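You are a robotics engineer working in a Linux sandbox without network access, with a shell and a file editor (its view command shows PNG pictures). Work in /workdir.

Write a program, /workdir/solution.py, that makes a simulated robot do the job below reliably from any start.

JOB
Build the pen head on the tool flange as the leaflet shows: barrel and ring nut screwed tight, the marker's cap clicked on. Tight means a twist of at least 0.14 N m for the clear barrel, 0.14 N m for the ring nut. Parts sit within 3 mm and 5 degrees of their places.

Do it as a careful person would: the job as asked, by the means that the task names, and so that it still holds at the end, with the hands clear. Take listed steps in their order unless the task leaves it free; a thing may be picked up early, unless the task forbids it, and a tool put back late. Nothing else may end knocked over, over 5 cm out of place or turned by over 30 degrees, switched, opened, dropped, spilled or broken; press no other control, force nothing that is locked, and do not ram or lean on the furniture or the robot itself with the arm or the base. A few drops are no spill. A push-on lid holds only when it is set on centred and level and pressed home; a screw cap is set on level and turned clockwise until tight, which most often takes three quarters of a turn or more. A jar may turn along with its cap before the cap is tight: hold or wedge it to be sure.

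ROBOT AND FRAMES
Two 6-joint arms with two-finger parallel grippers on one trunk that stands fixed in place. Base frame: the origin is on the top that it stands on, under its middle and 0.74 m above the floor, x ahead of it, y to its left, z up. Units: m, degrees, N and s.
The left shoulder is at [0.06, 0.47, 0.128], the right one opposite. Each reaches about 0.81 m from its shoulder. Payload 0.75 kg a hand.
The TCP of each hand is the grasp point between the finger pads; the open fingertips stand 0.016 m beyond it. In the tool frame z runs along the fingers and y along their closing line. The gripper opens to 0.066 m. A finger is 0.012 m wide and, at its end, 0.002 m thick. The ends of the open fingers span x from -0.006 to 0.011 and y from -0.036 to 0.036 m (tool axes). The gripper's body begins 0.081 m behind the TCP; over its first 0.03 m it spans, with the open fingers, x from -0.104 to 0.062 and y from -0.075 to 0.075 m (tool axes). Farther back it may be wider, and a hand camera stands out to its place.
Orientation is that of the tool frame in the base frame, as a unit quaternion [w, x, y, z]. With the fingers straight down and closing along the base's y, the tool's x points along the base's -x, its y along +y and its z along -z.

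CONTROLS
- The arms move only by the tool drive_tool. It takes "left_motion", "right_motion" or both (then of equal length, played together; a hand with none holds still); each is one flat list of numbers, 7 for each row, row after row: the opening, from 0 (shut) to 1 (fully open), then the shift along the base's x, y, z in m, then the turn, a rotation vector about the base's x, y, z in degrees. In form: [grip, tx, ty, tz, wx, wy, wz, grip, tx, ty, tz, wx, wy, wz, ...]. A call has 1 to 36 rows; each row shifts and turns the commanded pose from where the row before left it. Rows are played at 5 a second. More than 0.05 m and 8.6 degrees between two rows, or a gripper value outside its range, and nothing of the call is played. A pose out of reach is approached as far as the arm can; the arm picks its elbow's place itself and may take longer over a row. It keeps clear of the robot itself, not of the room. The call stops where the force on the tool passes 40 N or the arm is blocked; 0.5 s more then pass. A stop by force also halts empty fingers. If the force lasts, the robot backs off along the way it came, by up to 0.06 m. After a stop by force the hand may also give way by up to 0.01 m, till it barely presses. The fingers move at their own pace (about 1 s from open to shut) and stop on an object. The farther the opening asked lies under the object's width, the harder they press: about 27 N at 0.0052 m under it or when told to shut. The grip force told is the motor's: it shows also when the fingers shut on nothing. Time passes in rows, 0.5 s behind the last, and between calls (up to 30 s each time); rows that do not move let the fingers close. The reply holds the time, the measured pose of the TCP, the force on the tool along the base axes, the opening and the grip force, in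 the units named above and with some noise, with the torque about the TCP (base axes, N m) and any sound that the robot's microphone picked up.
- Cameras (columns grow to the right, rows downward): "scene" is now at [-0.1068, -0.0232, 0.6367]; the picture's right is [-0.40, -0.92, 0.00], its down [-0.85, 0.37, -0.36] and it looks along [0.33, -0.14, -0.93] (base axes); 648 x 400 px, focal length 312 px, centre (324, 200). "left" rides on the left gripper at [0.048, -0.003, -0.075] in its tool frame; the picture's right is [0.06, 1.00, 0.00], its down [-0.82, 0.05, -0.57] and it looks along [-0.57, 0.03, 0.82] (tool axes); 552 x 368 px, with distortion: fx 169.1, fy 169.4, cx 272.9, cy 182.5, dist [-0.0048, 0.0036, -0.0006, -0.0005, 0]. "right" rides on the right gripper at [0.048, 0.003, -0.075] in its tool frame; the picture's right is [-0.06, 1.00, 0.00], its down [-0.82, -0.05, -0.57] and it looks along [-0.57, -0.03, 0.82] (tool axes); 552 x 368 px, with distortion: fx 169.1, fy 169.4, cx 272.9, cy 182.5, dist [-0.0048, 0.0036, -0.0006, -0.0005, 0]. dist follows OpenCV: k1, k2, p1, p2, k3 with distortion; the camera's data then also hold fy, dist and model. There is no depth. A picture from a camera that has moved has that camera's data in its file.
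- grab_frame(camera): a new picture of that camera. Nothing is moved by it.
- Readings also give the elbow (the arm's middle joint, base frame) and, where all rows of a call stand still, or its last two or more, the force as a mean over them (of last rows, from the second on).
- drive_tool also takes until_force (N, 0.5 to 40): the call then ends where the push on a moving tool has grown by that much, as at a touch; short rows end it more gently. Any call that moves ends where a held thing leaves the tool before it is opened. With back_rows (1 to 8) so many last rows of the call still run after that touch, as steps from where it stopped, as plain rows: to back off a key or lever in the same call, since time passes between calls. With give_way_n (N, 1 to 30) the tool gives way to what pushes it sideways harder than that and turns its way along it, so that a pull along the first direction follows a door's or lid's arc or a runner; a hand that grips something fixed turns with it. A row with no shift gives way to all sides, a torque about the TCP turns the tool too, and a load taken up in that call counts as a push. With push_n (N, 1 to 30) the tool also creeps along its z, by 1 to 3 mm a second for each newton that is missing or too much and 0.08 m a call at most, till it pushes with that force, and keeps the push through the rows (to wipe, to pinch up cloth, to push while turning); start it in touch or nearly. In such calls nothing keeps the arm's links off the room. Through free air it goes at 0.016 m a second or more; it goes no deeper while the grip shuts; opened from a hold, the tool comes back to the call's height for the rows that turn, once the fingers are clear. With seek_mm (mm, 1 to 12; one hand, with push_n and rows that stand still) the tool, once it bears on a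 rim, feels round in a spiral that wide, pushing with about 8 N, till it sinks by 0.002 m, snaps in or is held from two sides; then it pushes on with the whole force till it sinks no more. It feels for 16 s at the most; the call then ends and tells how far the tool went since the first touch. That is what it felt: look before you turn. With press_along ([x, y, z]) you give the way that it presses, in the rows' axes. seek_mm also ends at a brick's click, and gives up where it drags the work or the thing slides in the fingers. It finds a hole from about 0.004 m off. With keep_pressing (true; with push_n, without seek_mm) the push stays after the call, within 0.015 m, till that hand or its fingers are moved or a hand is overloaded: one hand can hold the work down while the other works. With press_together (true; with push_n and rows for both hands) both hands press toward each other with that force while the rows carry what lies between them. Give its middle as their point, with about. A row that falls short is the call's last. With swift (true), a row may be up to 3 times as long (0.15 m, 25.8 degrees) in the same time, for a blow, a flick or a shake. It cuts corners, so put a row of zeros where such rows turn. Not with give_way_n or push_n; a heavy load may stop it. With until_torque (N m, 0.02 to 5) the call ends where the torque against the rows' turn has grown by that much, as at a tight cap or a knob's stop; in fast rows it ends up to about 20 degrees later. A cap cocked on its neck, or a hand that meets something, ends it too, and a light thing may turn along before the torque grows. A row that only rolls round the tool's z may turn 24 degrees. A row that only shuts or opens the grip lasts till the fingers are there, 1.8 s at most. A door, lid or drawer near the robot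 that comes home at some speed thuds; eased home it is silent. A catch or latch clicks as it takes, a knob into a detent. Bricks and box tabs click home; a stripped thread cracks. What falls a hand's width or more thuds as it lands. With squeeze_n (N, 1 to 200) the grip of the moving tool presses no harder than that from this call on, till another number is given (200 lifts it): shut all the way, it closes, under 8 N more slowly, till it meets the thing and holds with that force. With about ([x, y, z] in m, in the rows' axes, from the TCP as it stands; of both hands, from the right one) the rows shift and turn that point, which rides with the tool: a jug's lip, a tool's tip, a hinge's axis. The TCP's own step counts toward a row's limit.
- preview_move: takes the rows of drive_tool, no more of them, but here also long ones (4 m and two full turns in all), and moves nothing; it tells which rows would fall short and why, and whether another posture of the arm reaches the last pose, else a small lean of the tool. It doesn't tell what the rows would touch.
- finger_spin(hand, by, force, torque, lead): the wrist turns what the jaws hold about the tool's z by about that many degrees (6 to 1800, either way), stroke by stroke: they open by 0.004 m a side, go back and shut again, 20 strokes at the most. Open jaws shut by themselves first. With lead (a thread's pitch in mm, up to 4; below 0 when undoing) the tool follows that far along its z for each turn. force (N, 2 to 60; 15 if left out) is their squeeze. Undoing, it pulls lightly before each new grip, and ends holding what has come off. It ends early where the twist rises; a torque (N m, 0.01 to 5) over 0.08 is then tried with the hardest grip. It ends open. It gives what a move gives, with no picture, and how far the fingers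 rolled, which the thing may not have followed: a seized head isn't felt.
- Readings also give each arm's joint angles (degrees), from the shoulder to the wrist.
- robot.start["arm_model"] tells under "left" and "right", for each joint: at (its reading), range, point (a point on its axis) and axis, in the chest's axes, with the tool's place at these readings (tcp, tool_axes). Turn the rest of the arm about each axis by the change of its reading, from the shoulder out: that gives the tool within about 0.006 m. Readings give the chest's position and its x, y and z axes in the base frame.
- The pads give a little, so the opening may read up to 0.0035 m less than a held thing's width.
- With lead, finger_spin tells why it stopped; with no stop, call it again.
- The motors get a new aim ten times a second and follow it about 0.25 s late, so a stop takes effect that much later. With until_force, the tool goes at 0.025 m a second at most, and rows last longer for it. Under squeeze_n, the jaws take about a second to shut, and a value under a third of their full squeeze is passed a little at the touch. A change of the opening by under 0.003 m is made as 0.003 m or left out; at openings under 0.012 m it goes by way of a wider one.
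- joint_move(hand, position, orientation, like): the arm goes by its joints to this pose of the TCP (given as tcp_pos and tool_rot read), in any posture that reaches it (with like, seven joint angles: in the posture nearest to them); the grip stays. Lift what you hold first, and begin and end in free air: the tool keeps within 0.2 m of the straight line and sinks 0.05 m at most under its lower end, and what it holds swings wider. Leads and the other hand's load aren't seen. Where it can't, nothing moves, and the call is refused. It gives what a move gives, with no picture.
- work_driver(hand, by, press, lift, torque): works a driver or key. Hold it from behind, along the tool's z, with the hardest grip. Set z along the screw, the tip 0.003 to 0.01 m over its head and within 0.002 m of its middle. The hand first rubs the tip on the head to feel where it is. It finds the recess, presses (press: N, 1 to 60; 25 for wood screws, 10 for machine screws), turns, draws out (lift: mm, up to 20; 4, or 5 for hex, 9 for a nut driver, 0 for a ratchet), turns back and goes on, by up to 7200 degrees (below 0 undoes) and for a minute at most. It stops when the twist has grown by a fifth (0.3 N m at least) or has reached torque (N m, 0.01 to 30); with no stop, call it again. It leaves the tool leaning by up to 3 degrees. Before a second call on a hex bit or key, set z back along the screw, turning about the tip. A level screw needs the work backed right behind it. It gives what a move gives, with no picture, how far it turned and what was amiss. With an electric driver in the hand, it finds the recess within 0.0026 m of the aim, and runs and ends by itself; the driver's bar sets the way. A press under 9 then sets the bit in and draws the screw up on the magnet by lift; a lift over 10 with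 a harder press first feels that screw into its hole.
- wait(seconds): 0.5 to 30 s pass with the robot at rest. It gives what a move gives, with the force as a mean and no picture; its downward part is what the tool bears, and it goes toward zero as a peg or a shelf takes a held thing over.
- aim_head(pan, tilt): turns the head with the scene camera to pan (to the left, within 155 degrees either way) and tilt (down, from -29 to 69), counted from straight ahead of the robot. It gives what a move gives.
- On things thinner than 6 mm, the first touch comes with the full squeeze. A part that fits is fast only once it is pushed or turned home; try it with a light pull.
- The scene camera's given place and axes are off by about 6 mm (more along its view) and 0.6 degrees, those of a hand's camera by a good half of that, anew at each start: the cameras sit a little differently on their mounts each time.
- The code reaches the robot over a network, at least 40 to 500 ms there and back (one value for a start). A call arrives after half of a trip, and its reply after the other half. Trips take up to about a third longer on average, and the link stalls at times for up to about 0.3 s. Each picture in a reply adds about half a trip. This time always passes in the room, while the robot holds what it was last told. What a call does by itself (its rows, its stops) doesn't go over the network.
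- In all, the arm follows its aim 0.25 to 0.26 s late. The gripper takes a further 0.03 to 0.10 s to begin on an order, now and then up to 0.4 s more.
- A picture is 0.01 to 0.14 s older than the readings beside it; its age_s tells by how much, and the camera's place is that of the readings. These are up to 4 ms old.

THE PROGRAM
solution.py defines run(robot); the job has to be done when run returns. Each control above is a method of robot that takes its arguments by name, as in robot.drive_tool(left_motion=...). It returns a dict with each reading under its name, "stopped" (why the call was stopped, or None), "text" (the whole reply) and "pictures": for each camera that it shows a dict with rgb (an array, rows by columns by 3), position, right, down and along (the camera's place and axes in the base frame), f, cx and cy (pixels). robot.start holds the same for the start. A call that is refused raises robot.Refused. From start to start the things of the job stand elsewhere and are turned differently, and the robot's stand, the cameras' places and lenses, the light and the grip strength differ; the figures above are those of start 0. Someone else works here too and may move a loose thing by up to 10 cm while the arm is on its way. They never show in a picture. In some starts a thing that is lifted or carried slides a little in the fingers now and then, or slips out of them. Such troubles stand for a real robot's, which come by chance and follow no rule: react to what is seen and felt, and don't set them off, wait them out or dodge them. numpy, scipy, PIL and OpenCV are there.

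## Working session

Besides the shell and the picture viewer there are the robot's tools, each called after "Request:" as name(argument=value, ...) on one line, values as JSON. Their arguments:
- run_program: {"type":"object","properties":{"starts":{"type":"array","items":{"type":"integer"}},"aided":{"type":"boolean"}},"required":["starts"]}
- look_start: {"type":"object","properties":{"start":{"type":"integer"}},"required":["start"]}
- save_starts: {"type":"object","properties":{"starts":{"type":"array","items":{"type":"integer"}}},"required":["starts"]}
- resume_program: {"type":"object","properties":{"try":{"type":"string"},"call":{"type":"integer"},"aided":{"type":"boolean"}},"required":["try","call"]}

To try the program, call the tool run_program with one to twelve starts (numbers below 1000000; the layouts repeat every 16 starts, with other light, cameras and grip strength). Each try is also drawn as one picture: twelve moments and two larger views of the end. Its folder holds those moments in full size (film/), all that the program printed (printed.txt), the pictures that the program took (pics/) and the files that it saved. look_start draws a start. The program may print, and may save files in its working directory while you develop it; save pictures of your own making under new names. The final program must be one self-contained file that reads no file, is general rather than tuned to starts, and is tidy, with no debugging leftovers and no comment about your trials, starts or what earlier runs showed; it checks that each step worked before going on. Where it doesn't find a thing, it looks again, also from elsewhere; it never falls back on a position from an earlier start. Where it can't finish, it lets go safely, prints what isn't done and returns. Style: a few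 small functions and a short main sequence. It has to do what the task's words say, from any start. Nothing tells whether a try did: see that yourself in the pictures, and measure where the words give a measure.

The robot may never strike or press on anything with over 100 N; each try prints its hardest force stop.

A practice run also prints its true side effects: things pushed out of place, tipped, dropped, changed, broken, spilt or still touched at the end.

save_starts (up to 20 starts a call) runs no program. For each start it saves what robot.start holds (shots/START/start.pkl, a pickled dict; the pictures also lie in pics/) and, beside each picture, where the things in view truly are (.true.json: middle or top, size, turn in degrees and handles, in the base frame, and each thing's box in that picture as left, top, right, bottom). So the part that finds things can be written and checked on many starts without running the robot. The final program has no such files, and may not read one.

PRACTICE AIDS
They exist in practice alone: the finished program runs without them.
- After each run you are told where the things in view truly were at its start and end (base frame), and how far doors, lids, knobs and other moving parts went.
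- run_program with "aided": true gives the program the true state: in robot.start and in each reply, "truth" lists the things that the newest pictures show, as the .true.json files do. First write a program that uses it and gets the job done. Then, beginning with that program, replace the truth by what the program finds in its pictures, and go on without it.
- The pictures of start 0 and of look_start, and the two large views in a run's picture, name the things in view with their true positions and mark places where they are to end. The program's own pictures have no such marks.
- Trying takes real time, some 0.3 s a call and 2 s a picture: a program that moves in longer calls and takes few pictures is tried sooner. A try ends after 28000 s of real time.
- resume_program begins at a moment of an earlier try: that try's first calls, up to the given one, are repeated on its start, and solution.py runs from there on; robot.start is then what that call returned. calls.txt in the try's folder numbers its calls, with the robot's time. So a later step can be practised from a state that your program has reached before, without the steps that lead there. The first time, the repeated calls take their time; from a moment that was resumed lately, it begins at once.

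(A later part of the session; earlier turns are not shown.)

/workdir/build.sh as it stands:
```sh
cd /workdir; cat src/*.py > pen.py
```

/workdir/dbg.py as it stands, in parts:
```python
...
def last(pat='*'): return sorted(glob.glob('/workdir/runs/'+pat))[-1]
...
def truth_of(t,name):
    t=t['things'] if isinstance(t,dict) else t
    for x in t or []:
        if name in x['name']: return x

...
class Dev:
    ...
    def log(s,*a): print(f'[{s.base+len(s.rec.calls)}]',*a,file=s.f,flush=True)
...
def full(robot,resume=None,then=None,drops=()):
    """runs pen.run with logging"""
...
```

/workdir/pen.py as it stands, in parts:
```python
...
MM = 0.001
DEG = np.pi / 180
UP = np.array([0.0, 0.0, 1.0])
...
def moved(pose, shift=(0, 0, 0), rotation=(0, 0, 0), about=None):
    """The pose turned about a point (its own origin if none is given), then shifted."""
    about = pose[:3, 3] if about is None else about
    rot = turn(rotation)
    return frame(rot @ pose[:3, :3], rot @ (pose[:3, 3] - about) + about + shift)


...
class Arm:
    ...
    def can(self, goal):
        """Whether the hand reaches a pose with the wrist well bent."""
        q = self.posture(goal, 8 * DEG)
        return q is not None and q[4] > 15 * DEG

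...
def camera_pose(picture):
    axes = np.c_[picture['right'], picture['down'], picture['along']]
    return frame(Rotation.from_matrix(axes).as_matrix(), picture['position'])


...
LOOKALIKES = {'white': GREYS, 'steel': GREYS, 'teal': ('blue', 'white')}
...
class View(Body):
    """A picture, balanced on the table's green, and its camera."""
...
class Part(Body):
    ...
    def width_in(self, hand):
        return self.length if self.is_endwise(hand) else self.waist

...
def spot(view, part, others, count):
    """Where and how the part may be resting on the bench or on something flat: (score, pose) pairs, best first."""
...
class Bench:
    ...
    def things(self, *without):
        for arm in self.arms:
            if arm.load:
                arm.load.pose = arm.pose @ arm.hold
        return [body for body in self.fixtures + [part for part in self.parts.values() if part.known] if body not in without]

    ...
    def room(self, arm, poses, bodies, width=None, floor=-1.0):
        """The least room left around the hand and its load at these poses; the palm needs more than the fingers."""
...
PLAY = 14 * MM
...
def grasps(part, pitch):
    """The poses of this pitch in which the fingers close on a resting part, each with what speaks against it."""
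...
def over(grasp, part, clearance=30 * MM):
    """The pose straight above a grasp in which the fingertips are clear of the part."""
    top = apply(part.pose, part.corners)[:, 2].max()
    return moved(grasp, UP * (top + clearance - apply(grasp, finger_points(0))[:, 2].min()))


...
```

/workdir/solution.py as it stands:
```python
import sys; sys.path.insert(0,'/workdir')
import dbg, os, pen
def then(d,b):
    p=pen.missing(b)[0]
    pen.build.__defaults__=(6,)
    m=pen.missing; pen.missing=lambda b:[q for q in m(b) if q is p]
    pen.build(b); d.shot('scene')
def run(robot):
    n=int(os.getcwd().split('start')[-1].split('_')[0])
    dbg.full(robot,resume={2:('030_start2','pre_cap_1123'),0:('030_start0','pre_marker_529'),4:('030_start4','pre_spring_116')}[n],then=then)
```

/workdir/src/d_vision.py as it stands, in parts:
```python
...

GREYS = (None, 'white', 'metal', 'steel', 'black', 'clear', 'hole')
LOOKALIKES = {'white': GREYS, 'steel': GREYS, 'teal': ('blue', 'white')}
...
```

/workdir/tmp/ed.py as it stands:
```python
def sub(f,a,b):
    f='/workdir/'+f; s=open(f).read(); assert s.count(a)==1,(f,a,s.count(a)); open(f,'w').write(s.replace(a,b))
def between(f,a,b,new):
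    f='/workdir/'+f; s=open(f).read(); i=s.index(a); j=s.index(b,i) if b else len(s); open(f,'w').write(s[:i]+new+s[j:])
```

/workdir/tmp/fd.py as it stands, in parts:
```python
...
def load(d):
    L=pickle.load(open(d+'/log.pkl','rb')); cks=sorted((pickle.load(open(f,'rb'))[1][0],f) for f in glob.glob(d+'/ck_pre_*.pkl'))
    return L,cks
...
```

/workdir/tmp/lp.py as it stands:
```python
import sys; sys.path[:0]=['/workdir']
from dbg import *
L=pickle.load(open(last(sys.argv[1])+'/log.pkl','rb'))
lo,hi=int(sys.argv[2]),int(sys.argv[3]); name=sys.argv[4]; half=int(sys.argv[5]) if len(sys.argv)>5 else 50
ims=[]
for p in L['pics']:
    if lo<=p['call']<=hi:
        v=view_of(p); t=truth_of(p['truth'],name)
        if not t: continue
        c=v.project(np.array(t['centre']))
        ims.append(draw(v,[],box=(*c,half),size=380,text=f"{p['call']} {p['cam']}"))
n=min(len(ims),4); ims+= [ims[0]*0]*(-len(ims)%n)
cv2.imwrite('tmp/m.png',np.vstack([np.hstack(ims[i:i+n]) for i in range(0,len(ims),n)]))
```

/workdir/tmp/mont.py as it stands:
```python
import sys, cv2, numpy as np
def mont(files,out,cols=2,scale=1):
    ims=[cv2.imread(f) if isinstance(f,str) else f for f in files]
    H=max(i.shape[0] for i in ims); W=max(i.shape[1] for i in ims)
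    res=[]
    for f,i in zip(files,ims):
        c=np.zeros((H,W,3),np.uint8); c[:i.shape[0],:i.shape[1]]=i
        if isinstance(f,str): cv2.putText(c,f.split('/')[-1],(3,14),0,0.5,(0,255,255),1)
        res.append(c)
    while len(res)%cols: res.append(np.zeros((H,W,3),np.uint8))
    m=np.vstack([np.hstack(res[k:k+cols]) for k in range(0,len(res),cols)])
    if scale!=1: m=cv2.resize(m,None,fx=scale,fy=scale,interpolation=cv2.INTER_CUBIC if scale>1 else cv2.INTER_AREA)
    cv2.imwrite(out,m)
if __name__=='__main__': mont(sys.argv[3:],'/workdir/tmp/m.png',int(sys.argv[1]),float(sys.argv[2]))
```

```bash
cd /workdir; grep -vE "settle|glide|MARK" runs/036_start2/out.txt | cut -c1-170 | head -24; echo; grep -E "PRINT|begin (take|put|hand)|close_on|EVENT|examine" runs/037_start0/out.txt runs/038_start4/out.txt -h| cut -c1-150; python3 tmp/lp.py 036_start2 0 16 cap 50
```

```text
[1123] locate  cap
[1124]     find cap [  60.8 -179.     7.4] ax[ 0.  57.3] T[  61.7 -182.     7. ] t90
[1127]     begin look at the cap: right n3 [ 183. -120.  132.] yaw90 pitch25
[1133]     begin look at the cap: right n5 [ 201. -182.   98.] yaw0 pitch15
[1136]     identify 1.11
[1136]     examine cap n12 [  63.5 -138.1    7. ] ax[ -7.4 -56.8] z-0.04 T[  64.7 -136.2    7.9] t90
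[1136] pick  cap
[1136]   TROUBLE in pick : no room to take the cap
[1136] PRINT Setback: no room to take the cap.
[1136] back_off 
[1138] locate  cap
[1139]     find cap [  60.8 -179.     7.4] ax[ 0.  57.3] T[  61.7 -182.     7. ] t90
[1141]     begin look at the cap: right n2 [ 183. -120.  132.] yaw90 pitch25
[1147]     begin look at the cap: right n5 [ 201. -182.   98.] yaw0 pitch15
[1150]     identify 1.10
[1150]     examine cap n11 [  63.5 -138.     7.1] ax[ -7.4 -56.8] z-0.04 T[  64.7 -136.2    7.9] t90
[1150] pick  cap
[1150]   TROUBLE in pick : no room to take the cap
[1150] PRINT Setback: no room to take the cap.
[1150] back_off 
[1152] locate  cap
[1153]     find cap [  60.8 -179.     7.4] ax[ 0.  57.3] T[  61.7 -182.     7. ] t90
[1155]     begin look at the cap: right n2 [ 183. -120.  132.] yaw90 pitch25
[1161]     begin look at the cap: right n5 [ 201. -182.   98.] yaw0 pitch15

[549]     examine marker n8 [-121.8   51.9    6.3] ax[28.6 49.6] z0.00 T[-121.3   53.6    7. ] t90
[576]     begin take the marker: left n27 [ 52. 116.  18.] yaw240 pitch-10
[606]     begin take the marker: left n29 [ 51. 118.  18.] yaw238 pitch-0
[619]     close_on left w0.0103 F27.1
[627]     begin put the marker down: left n3 [ 18. 160.  17.] yaw0 pitch0
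[657]     examine marker n9 [  1.1 184.5   6.3] ax[-57.3   0. ] z0.00 T[  1.7 185.    7. ] t90
[660]     begin take the marker: left n3 [ 84. 157.  18.] yaw180 pitch-0
[663]     begin take the marker: left n2 [ 83. 159.  18.] yaw180 pitch-0
[674]     close_on left w0.012 F26.7
[680]     begin hand the marker over: left n2 [141.  62. 210.] yaw248 pitch-38
[683]     begin hand the marker over: right n3 [113.  19. 227.] yaw273 pitch27
[702]     close_on right w0.0118 F27.1
[126] PRINT Setback: the spring is not where it was seen.
[140]     examine spring n11 [  -5.8 -126.     8.1] ax[28.6 49.6] z0.00 T[  -7.3 -125.4    8. ] t90
[144]     begin take the spring: right n4 [ 126. -139.   16.] yaw240 pitch-30
[147]     begin take the spring: right n2 [ 124. -138.   16.] yaw245 pitch-30
[160]     close_on right w0.0157 F33.1
[166]     begin put the spring down: right n2 [  30. -120.   21.] yaw180 pitch-27
[191] PRINT Setback: the spring is not where it was seen.
[202]     examine spring n8 [ -15.  -356.1    8.1] ax[ 40.5 -40.5] z0.00 T[-108.8  -82.5    8. ] t90
[202] PRINT Setback: no room to take the spring.
[215]     examine spring n10 [-112.9  -94.6    8.1] ax[57.3  0. ] z0.00 T[-112.3  -91.     8. ] t90
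[219]     begin take the spring: right n4 [  28. -125.   19.] yaw0 pitch40
[222]     begin take the spring: right n2 [  29. -122.   19.] yaw359 pitch40
[233]     close_on right w0.016 F32.4
[241]     begin put the spring down: right n4 [   9. -126.   20.] yaw30 pitch-41
[272]     examine spring n11 [-103.9  -88.7    0. ] ax[0. 0.] z1.00 T[-103.3  -88.     0. ] t0
[275]     begin take the spring: right n3 [  19. -119.   28.] yaw330 pitch10
[278]     begin take the spring: right n2 [  19. -120.   28.] yaw330 pitch10
[289]     close_on right w0.0154 F33.4
```

View /workdir/tmp/m.png

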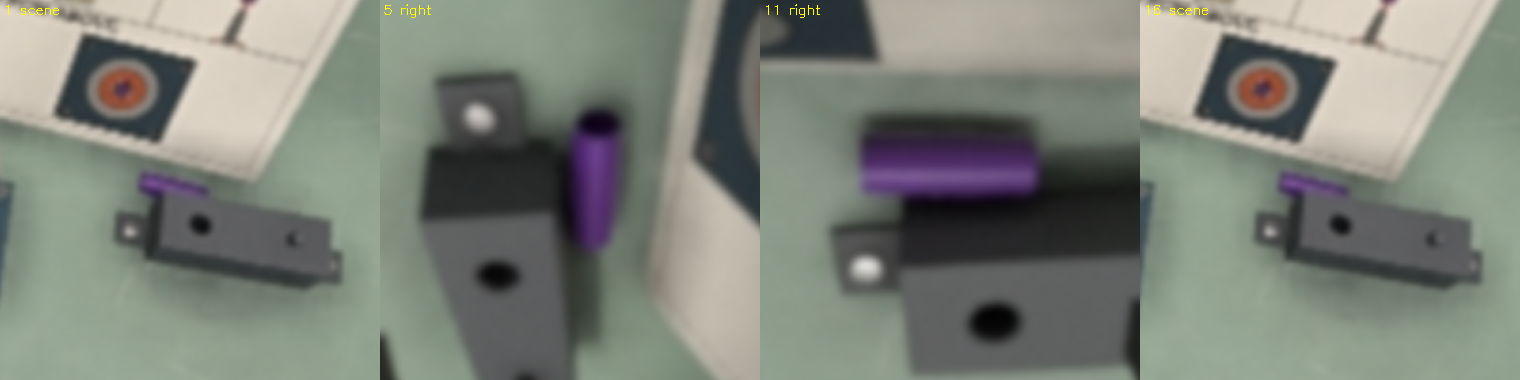

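```bash
cd /workdir; cat > tmp/g1.py <<'E'
import sys; sys.path[:0]=['/workdir']
from dbg import *
b,_=pickle.load(open(sorted(glob.glob('runs/036_start2/ck_pre_cap_*.pkl'))[0],'rb'))
p=b.parts['cap']; print(p.place,p.axis,[ (f.place*1000).round() for f in b.fixtures])
for pitch in np.arange(-50,51,10):
  for flaw,g in grasps(p,pitch*DEG):
    if flaw not in (0,0.08): continue
    poses=[over(g,p),moved(g,-UP*2*MM)]
    print(pitch,flaw,round(np.degrees(np.arctan2(g[1,0],g[0,0]))),[a.can(g) for a in b.arms],[round(1000*b.room(b.arms[1],poses,[f],p.width_in(g)+PLAY),1) for f in b.things(p)][:4])
E
python3 tmp/g1.py
```

```text
[ 0.19 -0.17  0.01] [-0.13 -0.99 -0.04] [array([0., 0., 0.]), array([124., -28.,  -0.]), array([ 154., -228.,   -0.]), array([224., -34.,  -0.])]
-50 0.0 -97 [np.True_, np.True_] [np.float64(-16.9), np.float64(-16.9), np.float64(-16.9), np.float64(-27.9)]
-50 0.0 83 [False, np.True_] [np.float64(-16.9), np.float64(-16.9), np.float64(-16.9), np.float64(-16.9)]
-50 0.08 -7 [False, np.True_] [np.float64(-16.9), np.float64(-16.9), np.float64(-16.9), np.float64(-16.9)]
-50 0.08 173 [False, np.True_] [np.float64(-16.9), np.float64(-16.9), np.float64(-16.9), np.float64(-80.6)]
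-40 0.0 -97 [np.True_, np.True_] [np.float64(9.4), np.float64(0.8), np.float64(-12.3), np.float64(-20.4)]
-40 0.0 83 [False, np.True_] [np.float64(9.4), np.float64(9.4), np.float64(-18.6), np.float64(-6.9)]
-40 0.08 -7 [False, np.True_] [np.float64(9.4), np.float64(9.4), np.float64(-19.0), np.float64(9.4)]
-40 0.08 173 [False, np.True_] [np.float64(9.4), np.float64(9.4), np.float64(-2.2), np.float64(-73.7)]
-30 0.0 -97 [np.True_, np.True_] [np.float64(35.1), np.float64(16.0), np.float64(-12.7), np.float64(-13.7)]
-30 0.0 83 [False, np.True_] [np.float64(35.1), np.float64(35.1), np.float64(-18.6), np.float64(-6.4)]
-30 0.08 -7 [False, np.True_] [np.float64(35.1), np.float64(35.1), np.float64(-15.4), np.float64(16.4)]
-30 0.08 173 [False, np.True_] [np.float64(35.1), np.float64(35.1), np.float64(-2.1), np.float64(-70.6)]
-20 0.0 -97 [False, np.True_] [np.float64(59.5), np.float64(37.5), np.float64(-13.0), np.float64(-8.6)]
-20 0.0 83 [False, np.True_] [np.float64(59.1), np.float64(59.5), np.float64(-16.0), np.float64(-5.3)]
-20 0.08 -7 [False, np.True_] [np.float64(59.5), np.float64(51.8), np.float64(-12.7), np.float64(15.8)]
-20 0.08 173 [False, np.True_] [np.float64(59.5), np.float64(56.6), np.float64(-1.8), np.float64(-69.2)]
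-10 0.0 -97 [False, np.True_] [np.float64(81.0), np.float64(47.0), np.float64(-14.8), np.float64(-6.7)]
-10 0.0 83 [False, np.True_] [np.float64(74.8), np.float64(72.2), np.float64(-15.6), np.float64(-3.6)]
-10 0.08 -7 [False, np.True_] [np.float64(81.0), np.float64(53.6), np.float64(-9.5), np.float64(15.4)]
-10 0.08 173 [False, np.True_] [np.float64(81.0), np.float64(55.3), np.float64(-5.9), np.float64(-47.2)]
0 0.0 -97 [False, np.True_] [np.float64(77.5), np.float64(57.0), np.float64(-15.7), np.float64(-3.5)]
0 0.0 83 [False, np.True_] [np.float64(77.5), np.float64(62.3), np.float64(-15.3), np.float64(-3.4)]
0 0.08 -7 [False, np.True_] [np.float64(77.5), np.float64(54.8), np.float64(-6.5), np.float64(4.1)]
0 0.08 173 [False, np.True_] [np.float64(77.5), np.float64(54.0), np.float64(-10.0), np.float64(-23.3)]
10 0.0 -97 [False, np.True_] [np.float64(67.0), np.float64(67.0), np.float64(-16.1), np.float64(-3.3)]
10 0.0 83 [False, np.True_] [np.float64(67.0), np.float64(51.8), np.float64(-14.9), np.float64(-6.2)]
10 0.08 -7 [False, np.True_] [np.float64(67.0), np.float64(56.1), np.float64(-2.3), np.float64(-9.2)]
10 0.08 173 [False, np.True_] [np.float64(67.0), np.float64(52.8), np.float64(-13.6), np.float64(-0.1)]
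20 0.0 -97 [False, np.True_] [np.float64(54.1), np.float64(54.1), np.float64(-16.6), np.float64(-4.7)]
20 0.0 83 [False, False] [np.float64(54.1), np.float64(38.9), np.float64(-13.3), np.float64(-7.8)]
20 0.08 -7 [False, np.True_] [np.float64(54.1), np.float64(54.1), np.float64(0.4), np.float64(-24.9)]
20 0.08 173 [False, np.True_] [np.float64(54.1), np.float64(51.1), np.float64(-16.6), np.float64(17.7)]
30 0.0 -97 [False, np.True_] [np.float64(39.4), np.float64(39.4), np.float64(-19.1), np.float64(-5.4)]
30 0.0 83 [np.True_, False] [np.float64(39.4), np.float64(26.2), np.float64(-12.3), np.float64(-12.6)]
30 0.08 -7 [False, np.True_] [np.float64(39.4), np.float64(39.4), np.float64(-0.1), np.float64(-39.5)]
30 0.08 173 [False, np.True_] [np.float64(39.4), np.float64(39.4), np.float64(-19.1), np.float64(18.1)]
40 0.0 -97 [False, np.True_] [np.float64(23.3), np.float64(23.3), np.float64(-18.2), np.float64(-5.6)]
40 0.0 83 [np.True_, False] [np.float64(23.3), np.float64(11.1), np.float64(-10.8), np.float64(-19.0)]
40 0.08 -7 [False, np.True_] [np.float64(23.3), np.float64(23.3), np.float64(-0.5), np.float64(-56.3)]
40 0.08 173 [False, np.True_] [np.float64(23.3), np.float64(23.3), np.float64(-16.0), np.float64(18.6)]
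50 0.0 -97 [False, np.True_] [np.float64(6.2), np.float64(6.2), np.float64(-15.7), np.float64(-4.4)]
50 0.0 83 [np.True_, False] [np.float64(6.2), np.float64(6.2), np.float64(-10.1), np.float64(-26.3)]
50 0.08 -7 [False, np.True_] [np.float64(6.2), np.float64(6.2), np.float64(-0.6), np.float64(-82.4)]
50 0.08 173 [False, np.True_] [np.float64(6.2), np.float64(6.2), np.float64(-13.7), np.float64(6.2)]
```

```bash
cd /workdir; grep -E "find spring|identify|begin look|PRINT" runs/038_start4/out.txt | cut -c1-150; python3 tmp/lp.py 038_start4 0 75 spring 45
```

```text
[117]     find spring [  71.7 -255.5    8.1] ax[-28.6 -49.6] T[   4.7 -104.6    8. ] t90
[120]     begin look at the spring: right n3 [ 173. -327.   96.] yaw240 pitch25
[123]     begin look at the spring: right n2 [ 219. -311.   96.] yaw330 pitch25
[126]     identify 0.21
[126] PRINT Setback: the spring is not where it was seen.
[129]     find spring [  -7.8 -125.3    8.1] ax[40.5 40.5] T[  -9.8 -123.5    8. ] t90
[132]     begin look at the spring: right n3 [  95. -167.   96.] yaw210 pitch25
[135]     begin look at the spring: right n2 [ 103. -119.   96.] yaw120 pitch25
[140]     identify 0.60
[182]     find spring [  71.7 -254.5    8.1] ax[-28.6 -49.6] T[-94.3 -80.6   8. ] t90
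[185]     begin look at the spring: right n3 [ 173. -326.   96.] yaw240 pitch25
[188]     begin look at the spring: right n2 [ 219. -310.   96.] yaw330 pitch25
[191]     identify 0.22
[191] PRINT Setback: the spring is not where it was seen.
[194]     find spring [  57.2 -276.3    8.1] ax[40.5 40.5] T[-108.8  -99.5    8. ] t90
[196]     begin look at the spring: right n2 [ 160. -318.   96.] yaw210 pitch25
[199]     begin look at the spring: right n2 [ 208. -326.   96.] yaw300 pitch25
[202]     identify 0.32
[202] PRINT Setback: no room to take the spring.
[205]     find spring [-111.7  -98.8    8.1] ax[49.6 28.6] T[-110.7  -97.     8. ] t90
[207]     begin look at the spring: right n2 [  24. -157.   96.] yaw270 pitch25
[210]     begin look at the spring: right n2 [  55. -120.   96.] yaw0 pitch25
[215]     identify 0.50
[261]     find spring [-104.   -90.1    0. ] ax[0. 0.] T[-103.3  -88.     0. ] t0
[264]     begin look at the spring: right n3 [  21. -155.  100.] yaw270 pitch25
[267]     begin look at the spring: right n2 [  53. -117.  100.] yaw0 pitch25
[272]     identify 0.81
```

View /workdir/tmp/m.png

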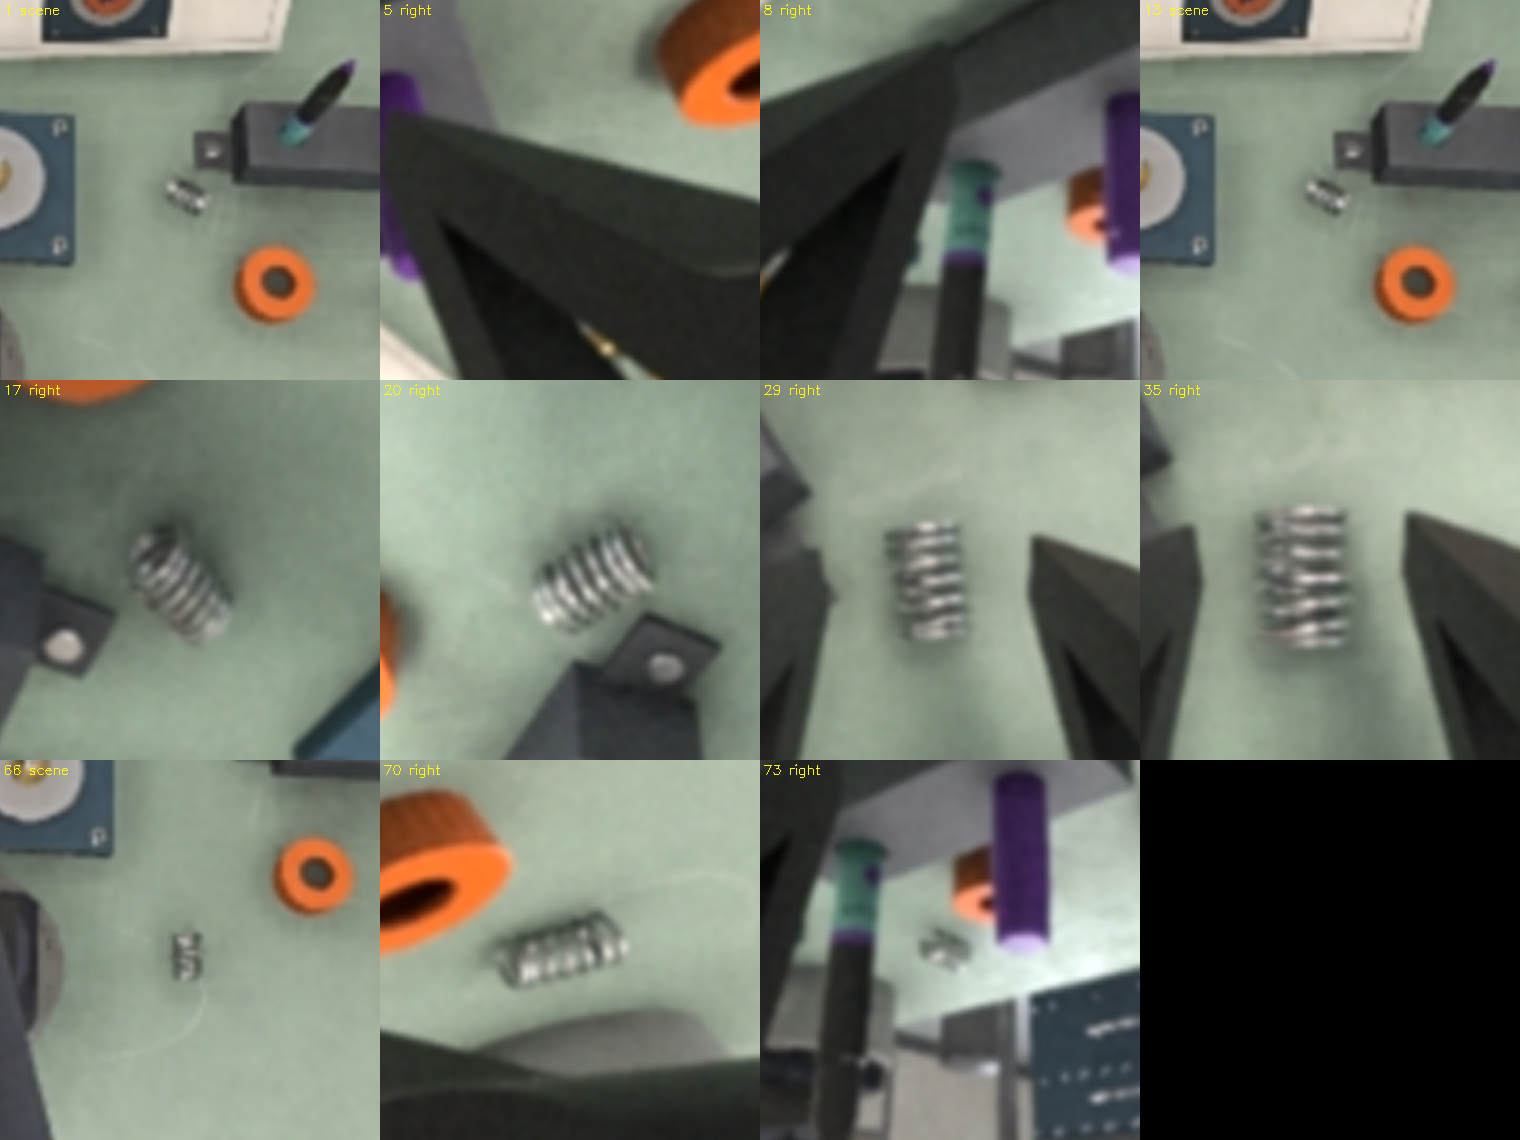

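```bash
cd /workdir; cat tmp/fd.py | head -40; cat > tmp/f2.py <<'E'
import sys; sys.path[:0]=['/workdir']
from dbg import *
L=pickle.load(open(last('038_start4')+'/log.pkl','rb'))
b,_=pickle.load(open(sorted(glob.glob('runs/038_start4/ck_pre_spring_*.pkl'))[0],'rb'))
for extra in ((),('purple',)):
  pen.LOOKALIKES['steel']=pen.GREYS+extra
  for p in L['pics']:
    if p['cam']=='scene' and p['call'] in (1,66):
        v=View(p['pic'],camera_pose(p['pic'])@b.head_mount); part=b.parts['spring']
        print(extra,p['call'],truth_of(p['truth'],'spring')['centre'],[(round(s,2),(q[:2,3]*1000).round()) for s,q in spot(v,part,b.things(part),8)])
E
python3 tmp/f2.py | sed 's/np.float..//g; s/array//g'
```

```text
import sys; sys.path.insert(0,'/workdir')
from dbg import *
# fd.py RUNGLOB [part]: replay the head-camera finder on pictures where a loose part is not upright
def load(d):
    L=pickle.load(open(d+'/log.pkl','rb')); cks=sorted((pickle.load(open(f,'rb'))[1][0],f) for f in glob.glob(d+'/ck_pre_*.pkl'))
    return L,cks
def bench_at(cks,call):
    b=pickle.load(open([f for c,f in cks if c<=call][-1],'rb'))[0]
    for p in pen.make_parts():
        q=b.parts[p.name]; q.__dict__.update({k:v for k,v in p.__dict__.items() if k not in('pose','prior','known','doubt','is_set_in')})
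    return b
def T(t,name): return truth_of(t,'ink' if name=='marker' else name)
if __name__=='__main__':
  ims=[]
  for d in sorted(glob.glob('/workdir/runs/'+sys.argv[1])):
    L,cks=load(d); done=set()
    for p in L['pics']:
        if p['cam']!='scene' or not cks or p['call']<cks[0][0]: continue
        b=bench_at(cks,p['call']); v=View(p['pic'],camera_pose(p['pic'])@b.head_mount)
        for part in b.parts.values():
            t=T(p['truth'],part.name)
            if not t or part in b.built or (sys.argv[2:] and part.name not in sys.argv[2:]): continue
            t0=T(L['start_truth'],part.name); key=(part.name,*np.round(t['centre'],2))
            if key in done or (t0 and t0['centre']==t['centre']) or t['tilt']<5: continue
            done.add(key); c=np.array(t['centre'])+b.flange.place-[0.1173,T(L['start_truth'],'marker')['centre'][1]+0.17,0]
            R=spot(v,part,b.things(part),8); err=[np.linalg.norm(apply(q,UP*part.length/2)-c)*1000 for s,q in R]
            good=[i for i,e in enumerate(err) if e<12]; bad=[s for (s,q),e in zip(R,err) if e>=12]
            msg=f"{d[-11:]} {p['call']} {part.name} {(c*1000).round()} t{t['tilt']} y{t['yaw']:.0f}: "
            if good: s,q=R[good[0]]; msg+=f"rank{good[0]} s{s:.2f} e{err[good[0]]:.0f} t{np.degrees(np.arccos(np.clip(q[2,2],-1,1))):.0f} h{np.degrees(np.arctan2(q[1,2],q[0,2])):.0f}"
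            else: msg+='MISS'
            print(msg,f'false {max(bad,default=0):.2f}')
            px=v.project(c); ims.append(draw(v,[v.project(o.world) for o in outlines([v],[Body(part.solids,q)],[])] if good and 0 else [],box=(*px,22+part.length*150),size=160,text=f"{len(ims)} {part.name} {t['tilt']}"))
  if ims: mont(ims,'/workdir/tmp/m.png',8)
() 1 [0.116, -0.145, 0.008] [((0.6), ([ 194., -286.])), ((0.56), ([ 124., -136.])), ((0.47), ([ 210., -248.])), ((0.33), ([ 164., -438.])), ((0.29), ([ -35., -482.])), ((0.23), ([ 71., -57.])), ((0.15), ([ 69., -27.])), ((0.15), ([-65., 479.]))]
() 66 [0.017, -0.121, 0.008] [((0.68), ([ 194., -285.])), ((0.58), ([  23., -120.])), ((0.36), ([ 162., -450.])), ((0.3), ([ -35., -482.])), ((0.29), ([-96., 323.])), ((0.23), ([ 71., -60.])), ((0.18), ([ 69., -26.])), ((0.15), ([-66., 479.]))]
('purple',) 1 [0.116, -0.145, 0.008] [((0.56), ([ 124., -136.])), ((0.33), ([ 164., -438.])), ((0.29), ([ -35., -482.])), ((0.28), ([-96., 322.])), ((0.23), ([ 118., -377.])), ((0.23), ([ 71., -57.])), ((0.15), ([ 69., -27.])), ((0.15), ([-65., 479.]))]
('purple',) 66 [0.017, -0.121, 0.008] [((0.58), ([  23., -120.])), ((0.36), ([ 162., -450.])), ((0.3), ([ -35., -482.])), ((0.29), ([-96., 323.])), ((0.23), ([ 71., -60.])), ((0.18), ([ 69., -26.])), ((0.15), ([-66., 479.])), ((0.12), ([106., -77.]))]
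```

```bash
cd /workdir; python3 - <<'E'
import sys; sys.path.insert(0,'/workdir/tmp')
from ed import *
sub('src/d_vision.py',"GREYS = (None, 'white', 'metal', 'steel', 'black', 'clear', 'hole')","GREYS = (None, 'white', 'metal', 'steel', 'black', 'clear', 'hole', 'purple')")
E
sh build.sh; cat > tmp/solution_nom.py <<'E'
import sys; sys.path[:0]=['/workdir','/workdir/tmp']
import dbg
def run(robot): dbg.full(robot)
E
cp tmp/solution_nom.py solution.py; cat tmp/sum.py
```

```text
import sys,glob,re,pickle
# sum.py RUNGLOB : one-line verdicts and notable events
for d in sorted(glob.glob('/workdir/runs/'+sys.argv[1]),key=lambda d:(d.split('_start')[0],int(d.split('start')[1]))):
    T=open(d+'/out.txt').read().split('\n')
    ev=[re.sub(r'\s+',' ',l)[:110] for l in T if re.search(r'PRINT|CRASH|Error|DROP|FAILED|EVENT(?!.*snap)(?!.*left the tool)(?! thud)|put_down |search',l) and 'TROUBLE' not in l and 'it sank' not in l and 'is built' not in l]
    part=''; seeks=[]
    for l in T:
        m=re.search(r'MARK pre_([a-z]+)',l); part=m[1] if m else part
        if 'SEEK' in l: seeks.append(part[:3])
    print(d.split('/')[-1],'BUILT' if any('is built' in l for l in T) else 'NOT BUILT',T[-2][:40],'seeks',*seeks,'tight',*[l.split()[-1] for l in T if ' tighten ' in l])
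    for e in ev[:int(sys.argv[2]) if sys.argv[2:] else 8]: print('     ',e)
```

Request:
run_program(starts=[42,74,100,101,102,103,104,105,107,108,112,114], aided=true)

```text
start 42: the program ran to its end; ended at 1060 s after 720 calls; force stops 0; side effects: none; picture: runs/039_start42/film.png
truly, at the start (base frame, m): long spring middle [0.033, 0.201, 0.012], turned -143.0 degrees; brass plunger middle [0.081, -0.203, 0.012], turned 161.0 degrees; purple ink marker middle [0.147, -0.2, 0.068], turned -90.0 degrees; guide bush middle [0.205, 0.042, 0.008], turned -88.0 degrees; clear barrel middle [0.105, 0.096, 0.017], turned -65.0 degrees; ring nut middle [0.205, -0.326, 0.01], turned -41.0 degrees; purple marker cap middle [0.148, -0.26, 0.057], turned -90.0 degrees; leaflet middle [0.345, -0.027, 0.133], turned -91.0 degrees
truly, at the end (base frame, m): long spring middle [0.117, -0.03, 0.044], turned -82.0 degrees; brass plunger middle [0.117, -0.029, 0.068], turned 119.0 degrees; purple ink marker middle [0.117, -0.03, 0.126], turned -135.0 degrees; clear barrel middle [0.117, -0.03, 0.072], turned 90.0 degrees; ring nut middle [0.117, -0.03, 0.125], turned 127.0 degrees; purple marker cap middle [0.119, -0.03, 0.179], turned -90.0 degrees; leaflet middle [0.345, -0.027, 0.133], turned -91.0 degrees; light switch rocker middle [0.435, -0.63, 0.403], turned to 7.0 degrees (shut -7.0, open 7.0)
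truly, parts that move: light switch rocker turns from -7 (shut) to 7 (open) degrees: 7 at the start, 7 to 7 on the way, 7 at the end
The pen head is built.

start 74: the program ran to its end; ended at 1174 s after 744 calls; force stops 0; side effects: none; picture: runs/039_start74/film.png
truly, at the start (base frame, m): long spring middle [0.033, 0.201, 0.012], turned -143.0 degrees; brass plunger middle [0.081, -0.203, 0.012], turned 161.0 degrees; purple ink marker middle [0.147, -0.2, 0.068], turned -90.0 degrees; guide bush middle [0.205, 0.042, 0.008], turned -88.0 degrees; clear barrel middle [0.105, 0.096, 0.017], turned -65.0 degrees; ring nut middle [0.205, -0.326, 0.01], turned -41.0 degrees; purple marker cap middle [0.148, -0.26, 0.057], turned -90.0 degrees; leaflet middle [0.345, -0.027, 0.133], turned -91.0 degrees
truly, at the end (base frame, m): long spring middle [0.117, -0.031, 0.044], turned -90.0 degrees; brass plunger middle [0.118, -0.03, 0.068], turned 142.0 degrees; purple ink marker middle [0.117, -0.03, 0.126], turned -130.0 degrees; clear barrel middle [0.117, -0.03, 0.072], turned -56.0 degrees; ring nut middle [0.117, -0.03, 0.125], turned -50.0 degrees; purple marker cap middle [0.118, -0.03, 0.179], turned -90.0 degrees; leaflet middle [0.345, -0.027, 0.133], turned -91.0 degrees; light switch rocker middle [0.435, -0.63, 0.403], turned to 7.0 degrees (shut -7.0, open 7.0)
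truly, parts that move: light switch rocker turns from -7 (shut) to 7 (open) degrees: 7 at the start, 7 to 7 on the way, 7 at the end
The pen head is built.

start 100: the program ran to its end; ended at 980 s after 688 calls; force stops 0; side effects: none; picture: runs/039_start100/film.png
truly, at the start (base frame, m): long spring middle [0.086, -0.136, 0.012], turned 104.0 degrees; brass plunger middle [0.139, 0.176, 0.012], turned 139.0 degrees; purple ink marker middle [0.147, -0.2, 0.068], turned -90.0 degrees; guide bush middle [0.061, -0.274, 0.008], turned -143.0 degrees; clear barrel middle [0.046, 0.136, 0.017], turned -32.0 degrees; ring nut middle [0.064, -0.19, 0.01], turned 105.0 degrees; purple marker cap middle [0.148, -0.26, 0.057], turned -90.0 degrees; leaflet middle [0.293, 0.011, 0.133], turned -85.0 degrees
truly, at the end (base frame, m): long spring middle [0.117, -0.03, 0.044], turned 41.0 degrees; brass plunger middle [0.117, -0.03, 0.068], turned -173.0 degrees; purple ink marker middle [0.117, -0.03, 0.126], turned -130.0 degrees; clear barrel middle [0.117, -0.03, 0.072], turned 93.0 degrees; ring nut middle [0.117, -0.03, 0.125], turned 30.0 degrees; purple marker cap middle [0.118, -0.03, 0.179], turned -89.0 degrees; leaflet middle [0.293, 0.011, 0.133], turned -85.0 degrees; light switch rocker middle [0.435, -0.63, 0.403], turned to 7.0 degrees (shut -7.0, open 7.0)
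truly, parts that move: light switch rocker turns from -7 (shut) to 7 (open) degrees: 7 at the start, 7 to 7 on the way, 7 at the end
The pen head is built.

start 101: the program ran to its end; ended at 1108 s after 750 calls; force stops 0; side effects: none; picture: runs/039_start101/film.png
truly, at the start (base frame, m): long spring middle [0.192, 0.109, 0.012], turned -17.0 degrees; brass plunger middle [0.039, 0.226, 0.012], turned 15.0 degrees; purple ink marker middle [0.147, -0.2, 0.068], turned -90.0 degrees; guide bush middle [0.198, -0.008, 0.008], turned -20.0 degrees; clear barrel middle [0.168, -0.094, 0.017], turned 17.0 degrees; ring nut middle [0.035, -0.188, 0.01], turned -69.0 degrees; purple marker cap middle [0.148, -0.26, 0.057], turned -90.0 degrees; leaflet middle [0.336, -0.04, 0.133], turned -91.0 degrees
truly, at the end (base frame, m): long spring middle [0.117, -0.031, 0.044], turned 22.0 degrees; brass plunger middle [0.118, -0.03, 0.068], turned 82.0 degrees; purple ink marker middle [0.117, -0.03, 0.126], turned -130.0 degrees; clear barrel middle [0.117, -0.03, 0.072], turned -106.0 degrees; ring nut middle [0.117, -0.03, 0.125], turned -134.0 degrees; purple marker cap middle [0.118, -0.03, 0.179], turned -90.0 degrees; leaflet middle [0.336, -0.04, 0.133], turned -91.0 degrees; light switch rocker middle [0.435, -0.63, 0.403], turned to 7.0 degrees (shut -7.0, open 7.0)
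truly, parts that move: light switch rocker turns from -7 (shut) to 7 (open) degrees: 7 at the start, 7 to 7 on the way, 7 at the end
The pen head is built.

start 102: the program ran to its end; ended at 1137 s after 756 calls; force stops 0; side effects: none; picture: runs/039_start102/film.png
truly, at the start (base frame, m): long spring middle [0.054, 0.278, 0.012], turned 118.0 degrees; brass plunger middle [-0.056, 0.161, 0.012], turned 116.0 degrees; purple ink marker middle [0.147, -0.15, 0.068], turned -90.0 degrees; guide bush middle [0.013, -0.188, 0.008], turned -97.0 degrees; clear barrel middle [0.105, 0.093, 0.017], turned -8.0 degrees; ring nut middle [-0.014, -0.103, 0.01], turned -130.0 degrees; purple marker cap middle [0.148, -0.21, 0.057], turned -90.0 degrees; leaflet middle [0.317, -0.094, 0.133], turned -90.0 degrees
truly, at the end (base frame, m): long spring middle [0.117, 0.02, 0.044], turned -175.0 degrees; brass plunger middle [0.117, 0.019, 0.068], turned -155.0 degrees; purple ink marker middle [0.117, 0.019, 0.126], turned -165.0 degrees; clear barrel middle [0.117, 0.02, 0.072], turned 106.0 degrees; ring nut middle [0.117, 0.02, 0.125], turned -99.0 degrees; purple marker cap middle [0.118, 0.019, 0.179], turned -90.0 degrees; leaflet middle [0.317, -0.094, 0.133], turned -90.0 degrees; light switch rocker middle [0.435, -0.58, 0.403], turned to 7.0 degrees (shut -7.0, open 7.0)
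truly, parts that move: light switch rocker turns from -7 (shut) to 7 (open) degrees: 7 at the start, 7 to 7 on the way, 7 at the end
The pen head is built.

start 103: the program ran to its end; ended at 1338 s after 852 calls; force stops 0; side effects: none; picture: runs/039_start103/film.png
truly, at the start (base frame, m): long spring middle [0.19, -0.111, 0.012], turned 101.0 degrees; brass plunger middle [-0.045, -0.203, 0.012], turned -53.0 degrees; purple ink marker middle [0.147, -0.2, 0.068], turned -90.0 degrees; guide bush middle [0.164, 0.051, 0.008], turned 138.0 degrees; clear barrel middle [0.036, 0.162, 0.017], turned -52.0 degrees; ring nut middle [0.003, -0.125, 0.01], turned 60.0 degrees; purple marker cap middle [0.148, -0.26, 0.057], turned -90.0 degrees
truly, at the end (base frame, m): long spring middle [0.117, -0.03, 0.044], turned 38.0 degrees; brass plunger middle [0.117, -0.03, 0.068], turned 44.0 degrees; purple ink marker middle [0.117, -0.029, 0.126], turned -130.0 degrees; clear barrel middle [0.117, -0.03, 0.072], turned 69.0 degrees; ring nut middle [0.117, -0.03, 0.125], turned 30.0 degrees; purple marker cap middle [0.118, -0.029, 0.179], turned -90.0 degrees; leaflet middle [0.323, -0.016, 0.133], turned -90.0 degrees; light switch rocker middle [0.435, -0.63, 0.403], turned to 7.0 degrees (shut -7.0, open 7.0)
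truly, parts that move: light switch rocker turns from -7 (shut) to 7 (open) degrees: 7 at the start, 7 to 7 on the way, 7 at the end
The pen head is built.

start 104: the program ran to its end; ended at 1031 s after 716 calls; force stops 0; side effects: none; picture: runs/039_start104/film.png
truly, at the start (base frame, m): long spring middle [0.077, -0.105, 0.012], turned 62.0 degrees; brass plunger middle [-0.033, 0.165, 0.012], turned 55.0 degrees; purple ink marker middle [0.147, -0.15, 0.068], turned -90.0 degrees; guide bush middle [0.189, -0.186, 0.008], turned -14.0 degrees; clear barrel middle [0.19, 0.008, 0.017], turned -97.0 degrees; ring nut middle [0.185, 0.135, 0.01], turned 21.0 degrees; purple marker cap middle [0.148, -0.21, 0.057], turned -90.0 degrees
truly, at the end (base frame, m): long spring middle [0.117, 0.021, 0.044], turned -8.0 degrees; brass plunger middle [0.117, 0.019, 0.068], turned 133.0 degrees; purple ink marker middle [0.117, 0.02, 0.126], turned -130.0 degrees; clear barrel middle [0.117, 0.02, 0.072], turned 93.0 degrees; ring nut middle [0.117, 0.02, 0.125], turned 60.0 degrees; purple marker cap middle [0.118, 0.02, 0.179], turned -90.0 degrees; light switch rocker middle [0.435, -0.58, 0.403], turned to 7.0 degrees (shut -7.0, open 7.0); leaflet middle [0.344, 0.049, 0.133], turned -92.0 degrees
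truly, parts that move: light switch rocker turns from -7 (shut) to 7 (open) degrees: 7 at the start, 7 to 7 on the way, 7 at the end
The pen head is built.

start 105: the program ran to its end; ended at 1287 s after 938 calls; force stops 0; side effects: none; picture: runs/039_start105/film.png
truly, at the start (base frame, m): long spring middle [0.135, 0.184, 0.012], turned -130.0 degrees; brass plunger middle [0.088, 0.107, 0.012], turned 111.0 degrees; purple ink marker middle [0.147, -0.2, 0.068], turned -90.0 degrees; guide bush middle [0.158, 0.081, 0.008], turned 36.0 degrees; clear barrel middle [0.088, -0.15, 0.017], turned -65.0 degrees; ring nut middle [0.108, -0.358, 0.01], turned 6.0 degrees; purple marker cap middle [0.148, -0.26, 0.057], turned -90.0 degrees
truly, at the end (base frame, m): long spring middle [0.116, -0.03, 0.044], turned -105.0 degrees; brass plunger middle [0.118, -0.03, 0.068], turned 161.0 degrees; purple ink marker middle [0.117, -0.03, 0.126], turned -141.0 degrees; clear barrel middle [0.117, -0.03, 0.072], turned 5.0 degrees; ring nut middle [0.117, -0.03, 0.125], turned 150.0 degrees; purple marker cap middle [0.118, -0.03, 0.179], turned -90.0 degrees; leaflet middle [0.348, -0.01, 0.133], turned -89.0 degrees; light switch rocker middle [0.435, -0.63, 0.403], turned to 7.0 degrees (shut -7.0, open 7.0)
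truly, parts that move: light switch rocker turns from -7 (shut) to 7 (open) degrees: 7 at the start, 7 to 7 on the way, 7 at the end
The pen head is built.

start 107: the program ran to its end; ended at 1014 s after 757 calls; force stops 0; side effects: none; picture: runs/039_start107/film.png
truly, at the start (base frame, m): long spring middle [0.023, 0.102, 0.012], turned 55.0 degrees; brass plunger middle [0.048, 0.261, 0.012], turned -1.0 degrees; purple ink marker middle [0.147, -0.2, 0.068], turned -90.0 degrees; guide bush middle [-0.028, -0.084, 0.008], turned -31.0 degrees; clear barrel middle [0.111, 0.109, 0.017], turned 160.0 degrees; ring nut middle [0.053, -0.167, 0.01], turned 40.0 degrees; purple marker cap middle [0.148, -0.26, 0.057], turned -90.0 degrees; leaflet middle [0.339, -0.085, 0.133], turned -91.0 degrees
truly, at the end (base frame, m): long spring middle [0.117, -0.03, 0.044], turned 94.0 degrees; brass plunger middle [0.117, -0.03, 0.068], turned 45.0 degrees; purple ink marker middle [0.117, -0.03, 0.126], turned -149.0 degrees; clear barrel middle [0.117, -0.03, 0.072], turned -17.0 degrees; ring nut middle [0.117, -0.03, 0.125], turned -41.0 degrees; purple marker cap middle [0.118, -0.03, 0.179], turned -91.0 degrees; leaflet middle [0.339, -0.085, 0.133], turned -91.0 degrees; light switch rocker middle [0.435, -0.63, 0.403], turned to 7.0 degrees (shut -7.0, open 7.0)
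truly, parts that move: light switch rocker turns from -7 (shut) to 7 (open) degrees: 7 at the start, 7 to 7 on the way, 7 at the end
The pen head is built.

start 108: the program ran to its end; ended at 1018 s after 711 calls; force stops 0; side effects: none; picture: runs/039_start108/film.png
truly, at the start (base frame, m): long spring middle [0.103, 0.12, 0.012], turned 70.0 degrees; brass plunger middle [-0.037, 0.196, 0.012], turned -159.0 degrees; purple ink marker middle [0.147, -0.2, 0.068], turned -90.0 degrees; guide bush middle [0.066, -0.181, 0.008], turned -101.0 degrees; clear barrel middle [0.074, 0.207, 0.017], turned 46.0 degrees; ring nut middle [0.022, -0.096, 0.01], turned 87.0 degrees; purple marker cap middle [0.148, -0.26, 0.057], turned -90.0 degrees; leaflet middle [0.339, -0.045, 0.133], turned -91.0 degrees
truly, at the end (base frame, m): long spring middle [0.117, -0.031, 0.044], turned 70.0 degrees; brass plunger middle [0.117, -0.03, 0.068], turned 173.0 degrees; purple ink marker middle [0.117, -0.03, 0.126], turned -131.0 degrees; clear barrel middle [0.117, -0.03, 0.072], turned -156.0 degrees; ring nut middle [0.117, -0.03, 0.125], turned 47.0 degrees; purple marker cap middle [0.118, -0.03, 0.179], turned -89.0 degrees; leaflet middle [0.339, -0.045, 0.133], turned -91.0 degrees; light switch rocker middle [0.435, -0.63, 0.403], turned to 7.0 degrees (shut -7.0, open 7.0)
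truly, parts that move: light switch rocker turns from -7 (shut) to 7 (open) degrees: 7 at the start, 7 to 7 on the way, 7 at the end
The pen head is built.

start 112: the program ran to its end; ended at 1047 s after 668 calls; force stops 0; side effects: none; picture: runs/039_start112/film.png
truly, at the start (base frame, m): long spring middle [0.098, 0.143, 0.012], turned 157.0 degrees; brass plunger middle [-0.004, 0.174, 0.012], turned -79.0 degrees; purple ink marker middle [0.147, -0.2, 0.068], turned -90.0 degrees; guide bush middle [0.03, -0.221, 0.008], turned 104.0 degrees; clear barrel middle [0.185, -0.08, 0.017], turned -49.0 degrees; ring nut middle [0.013, -0.129, 0.01], turned 75.0 degrees; purple marker cap middle [0.148, -0.26, 0.057], turned -90.0 degrees; leaflet middle [0.342, -0.027, 0.133], turned -91.0 degrees
truly, at the end (base frame, m): long spring middle [0.117, -0.031, 0.044], turned -153.0 degrees; brass plunger middle [0.118, -0.03, 0.068], turned -9.0 degrees; purple ink marker middle [0.117, -0.03, 0.126], turned -130.0 degrees; clear barrel middle [0.117, -0.03, 0.072], turned -14.0 degrees; ring nut middle [0.117, -0.03, 0.125], turned 35.0 degrees; purple marker cap middle [0.118, -0.03, 0.179], turned -90.0 degrees; leaflet middle [0.342, -0.027, 0.133], turned -91.0 degrees; light switch rocker middle [0.435, -0.63, 0.403], turned to 7.0 degrees (shut -7.0, open 7.0)
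truly, parts that move: light switch rocker turns from -7 (shut) to 7 (open) degrees: 7 at the start, 7 to 7 on the way, 7 at the end
The pen head is built.

start 114: the program ran to its end; ended at 1006 s after 696 calls; force stops 0; side effects: none; picture: runs/039_start114/film.png
truly, at the start (base frame, m): long spring middle [0.076, 0.318, 0.012], turned 145.0 degrees; brass plunger middle [0.147, 0.22, 0.012], turned -133.0 degrees; purple ink marker middle [0.147, -0.2, 0.068], turned -90.0 degrees; guide bush middle [0.068, -0.232, 0.008], turned -48.0 degrees; clear barrel middle [0.073, 0.184, 0.017], turned 60.0 degrees; ring nut middle [-0.007, -0.216, 0.01], turned -52.0 degrees; purple marker cap middle [0.148, -0.26, 0.057], turned -90.0 degrees; leaflet middle [0.31, -0.043, 0.133], turned -95.0 degrees
truly, at the end (base frame, m): long spring middle [0.116, -0.03, 0.044], turned -172.0 degrees; brass plunger middle [0.117, -0.03, 0.068], turned -124.0 degrees; purple ink marker middle [0.118, -0.03, 0.126], turned -132.0 degrees; clear barrel middle [0.117, -0.03, 0.072], turned -9.0 degrees; ring nut middle [0.117, -0.03, 0.125], turned -111.0 degrees; purple marker cap middle [0.119, -0.03, 0.179], turned -90.0 degrees; leaflet middle [0.31, -0.043, 0.133], turned -95.0 degrees; light switch rocker middle [0.435, -0.63, 0.403], turned to 7.0 degrees (shut -7.0, open 7.0)
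truly, parts that move: light switch rocker turns from -7 (shut) to 7 (open) degrees: 7 at the start, 7 to 7 on the way, 7 at the end
The pen head is built.
```

```bash
cd /workdir; python3 tmp/sum.py '039*' | cut -c1-170
```

```text
039_start42 BUILT [720] END real 643s cpu 72s seeks mar tight 0.42 0.27
      [89] PRINT Setback: the plunger is no longer where it was seen.
039_start74 BUILT [744] END real 658s cpu 73s seeks spr tight 0.52 0.34
      [161] PRINT Setback: the barrel is no longer where it was seen.
039_start100 BUILT [688] END real 583s cpu 63s seeks tight 0.33 0.30
039_start101 BUILT [750] END real 658s cpu 69s seeks tight 0.46 0.26
039_start102 BUILT [756] END real 642s cpu 64s seeks mar tight 0.41 0.00 0.29
039_start103 BUILT [852] END real 721s cpu 106s seeks spr tight 0.32 0.38
      [104] PRINT Setback: the plunger slipped out of the fingers.
      [135] PRINT Setback: the plunger is no longer where it was seen.
      [169] put_down right
      [217] put_down right
039_start104 BUILT [716] END real 646s cpu 73s seeks tight 0.26 0.40
039_start105 BUILT [938] END real 761s cpu 107s seeks spr mar tight 0.36 0.26
      [40] PRINT Setback: the spring is no longer where it was seen.
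      [691] put_down right
039_start107 BUILT [757] END real 656s cpu 91s seeks tight 0.29 0.26
      [115] PRINT Setback: the plunger slipped out of the fingers.
      [439] put_down right
039_start108 BUILT [711] END real 638s cpu 76s seeks spr tight 0.30 0.29
039_start112 BUILT [668] END real 567s cpu 60s seeks spr tight 0.45 0.33
039_start114 BUILT [696] END real 571s cpu 66s seeks tight 0.32 0.21
      [465] PRINT Setback: the nut is no longer where it was seen.
```

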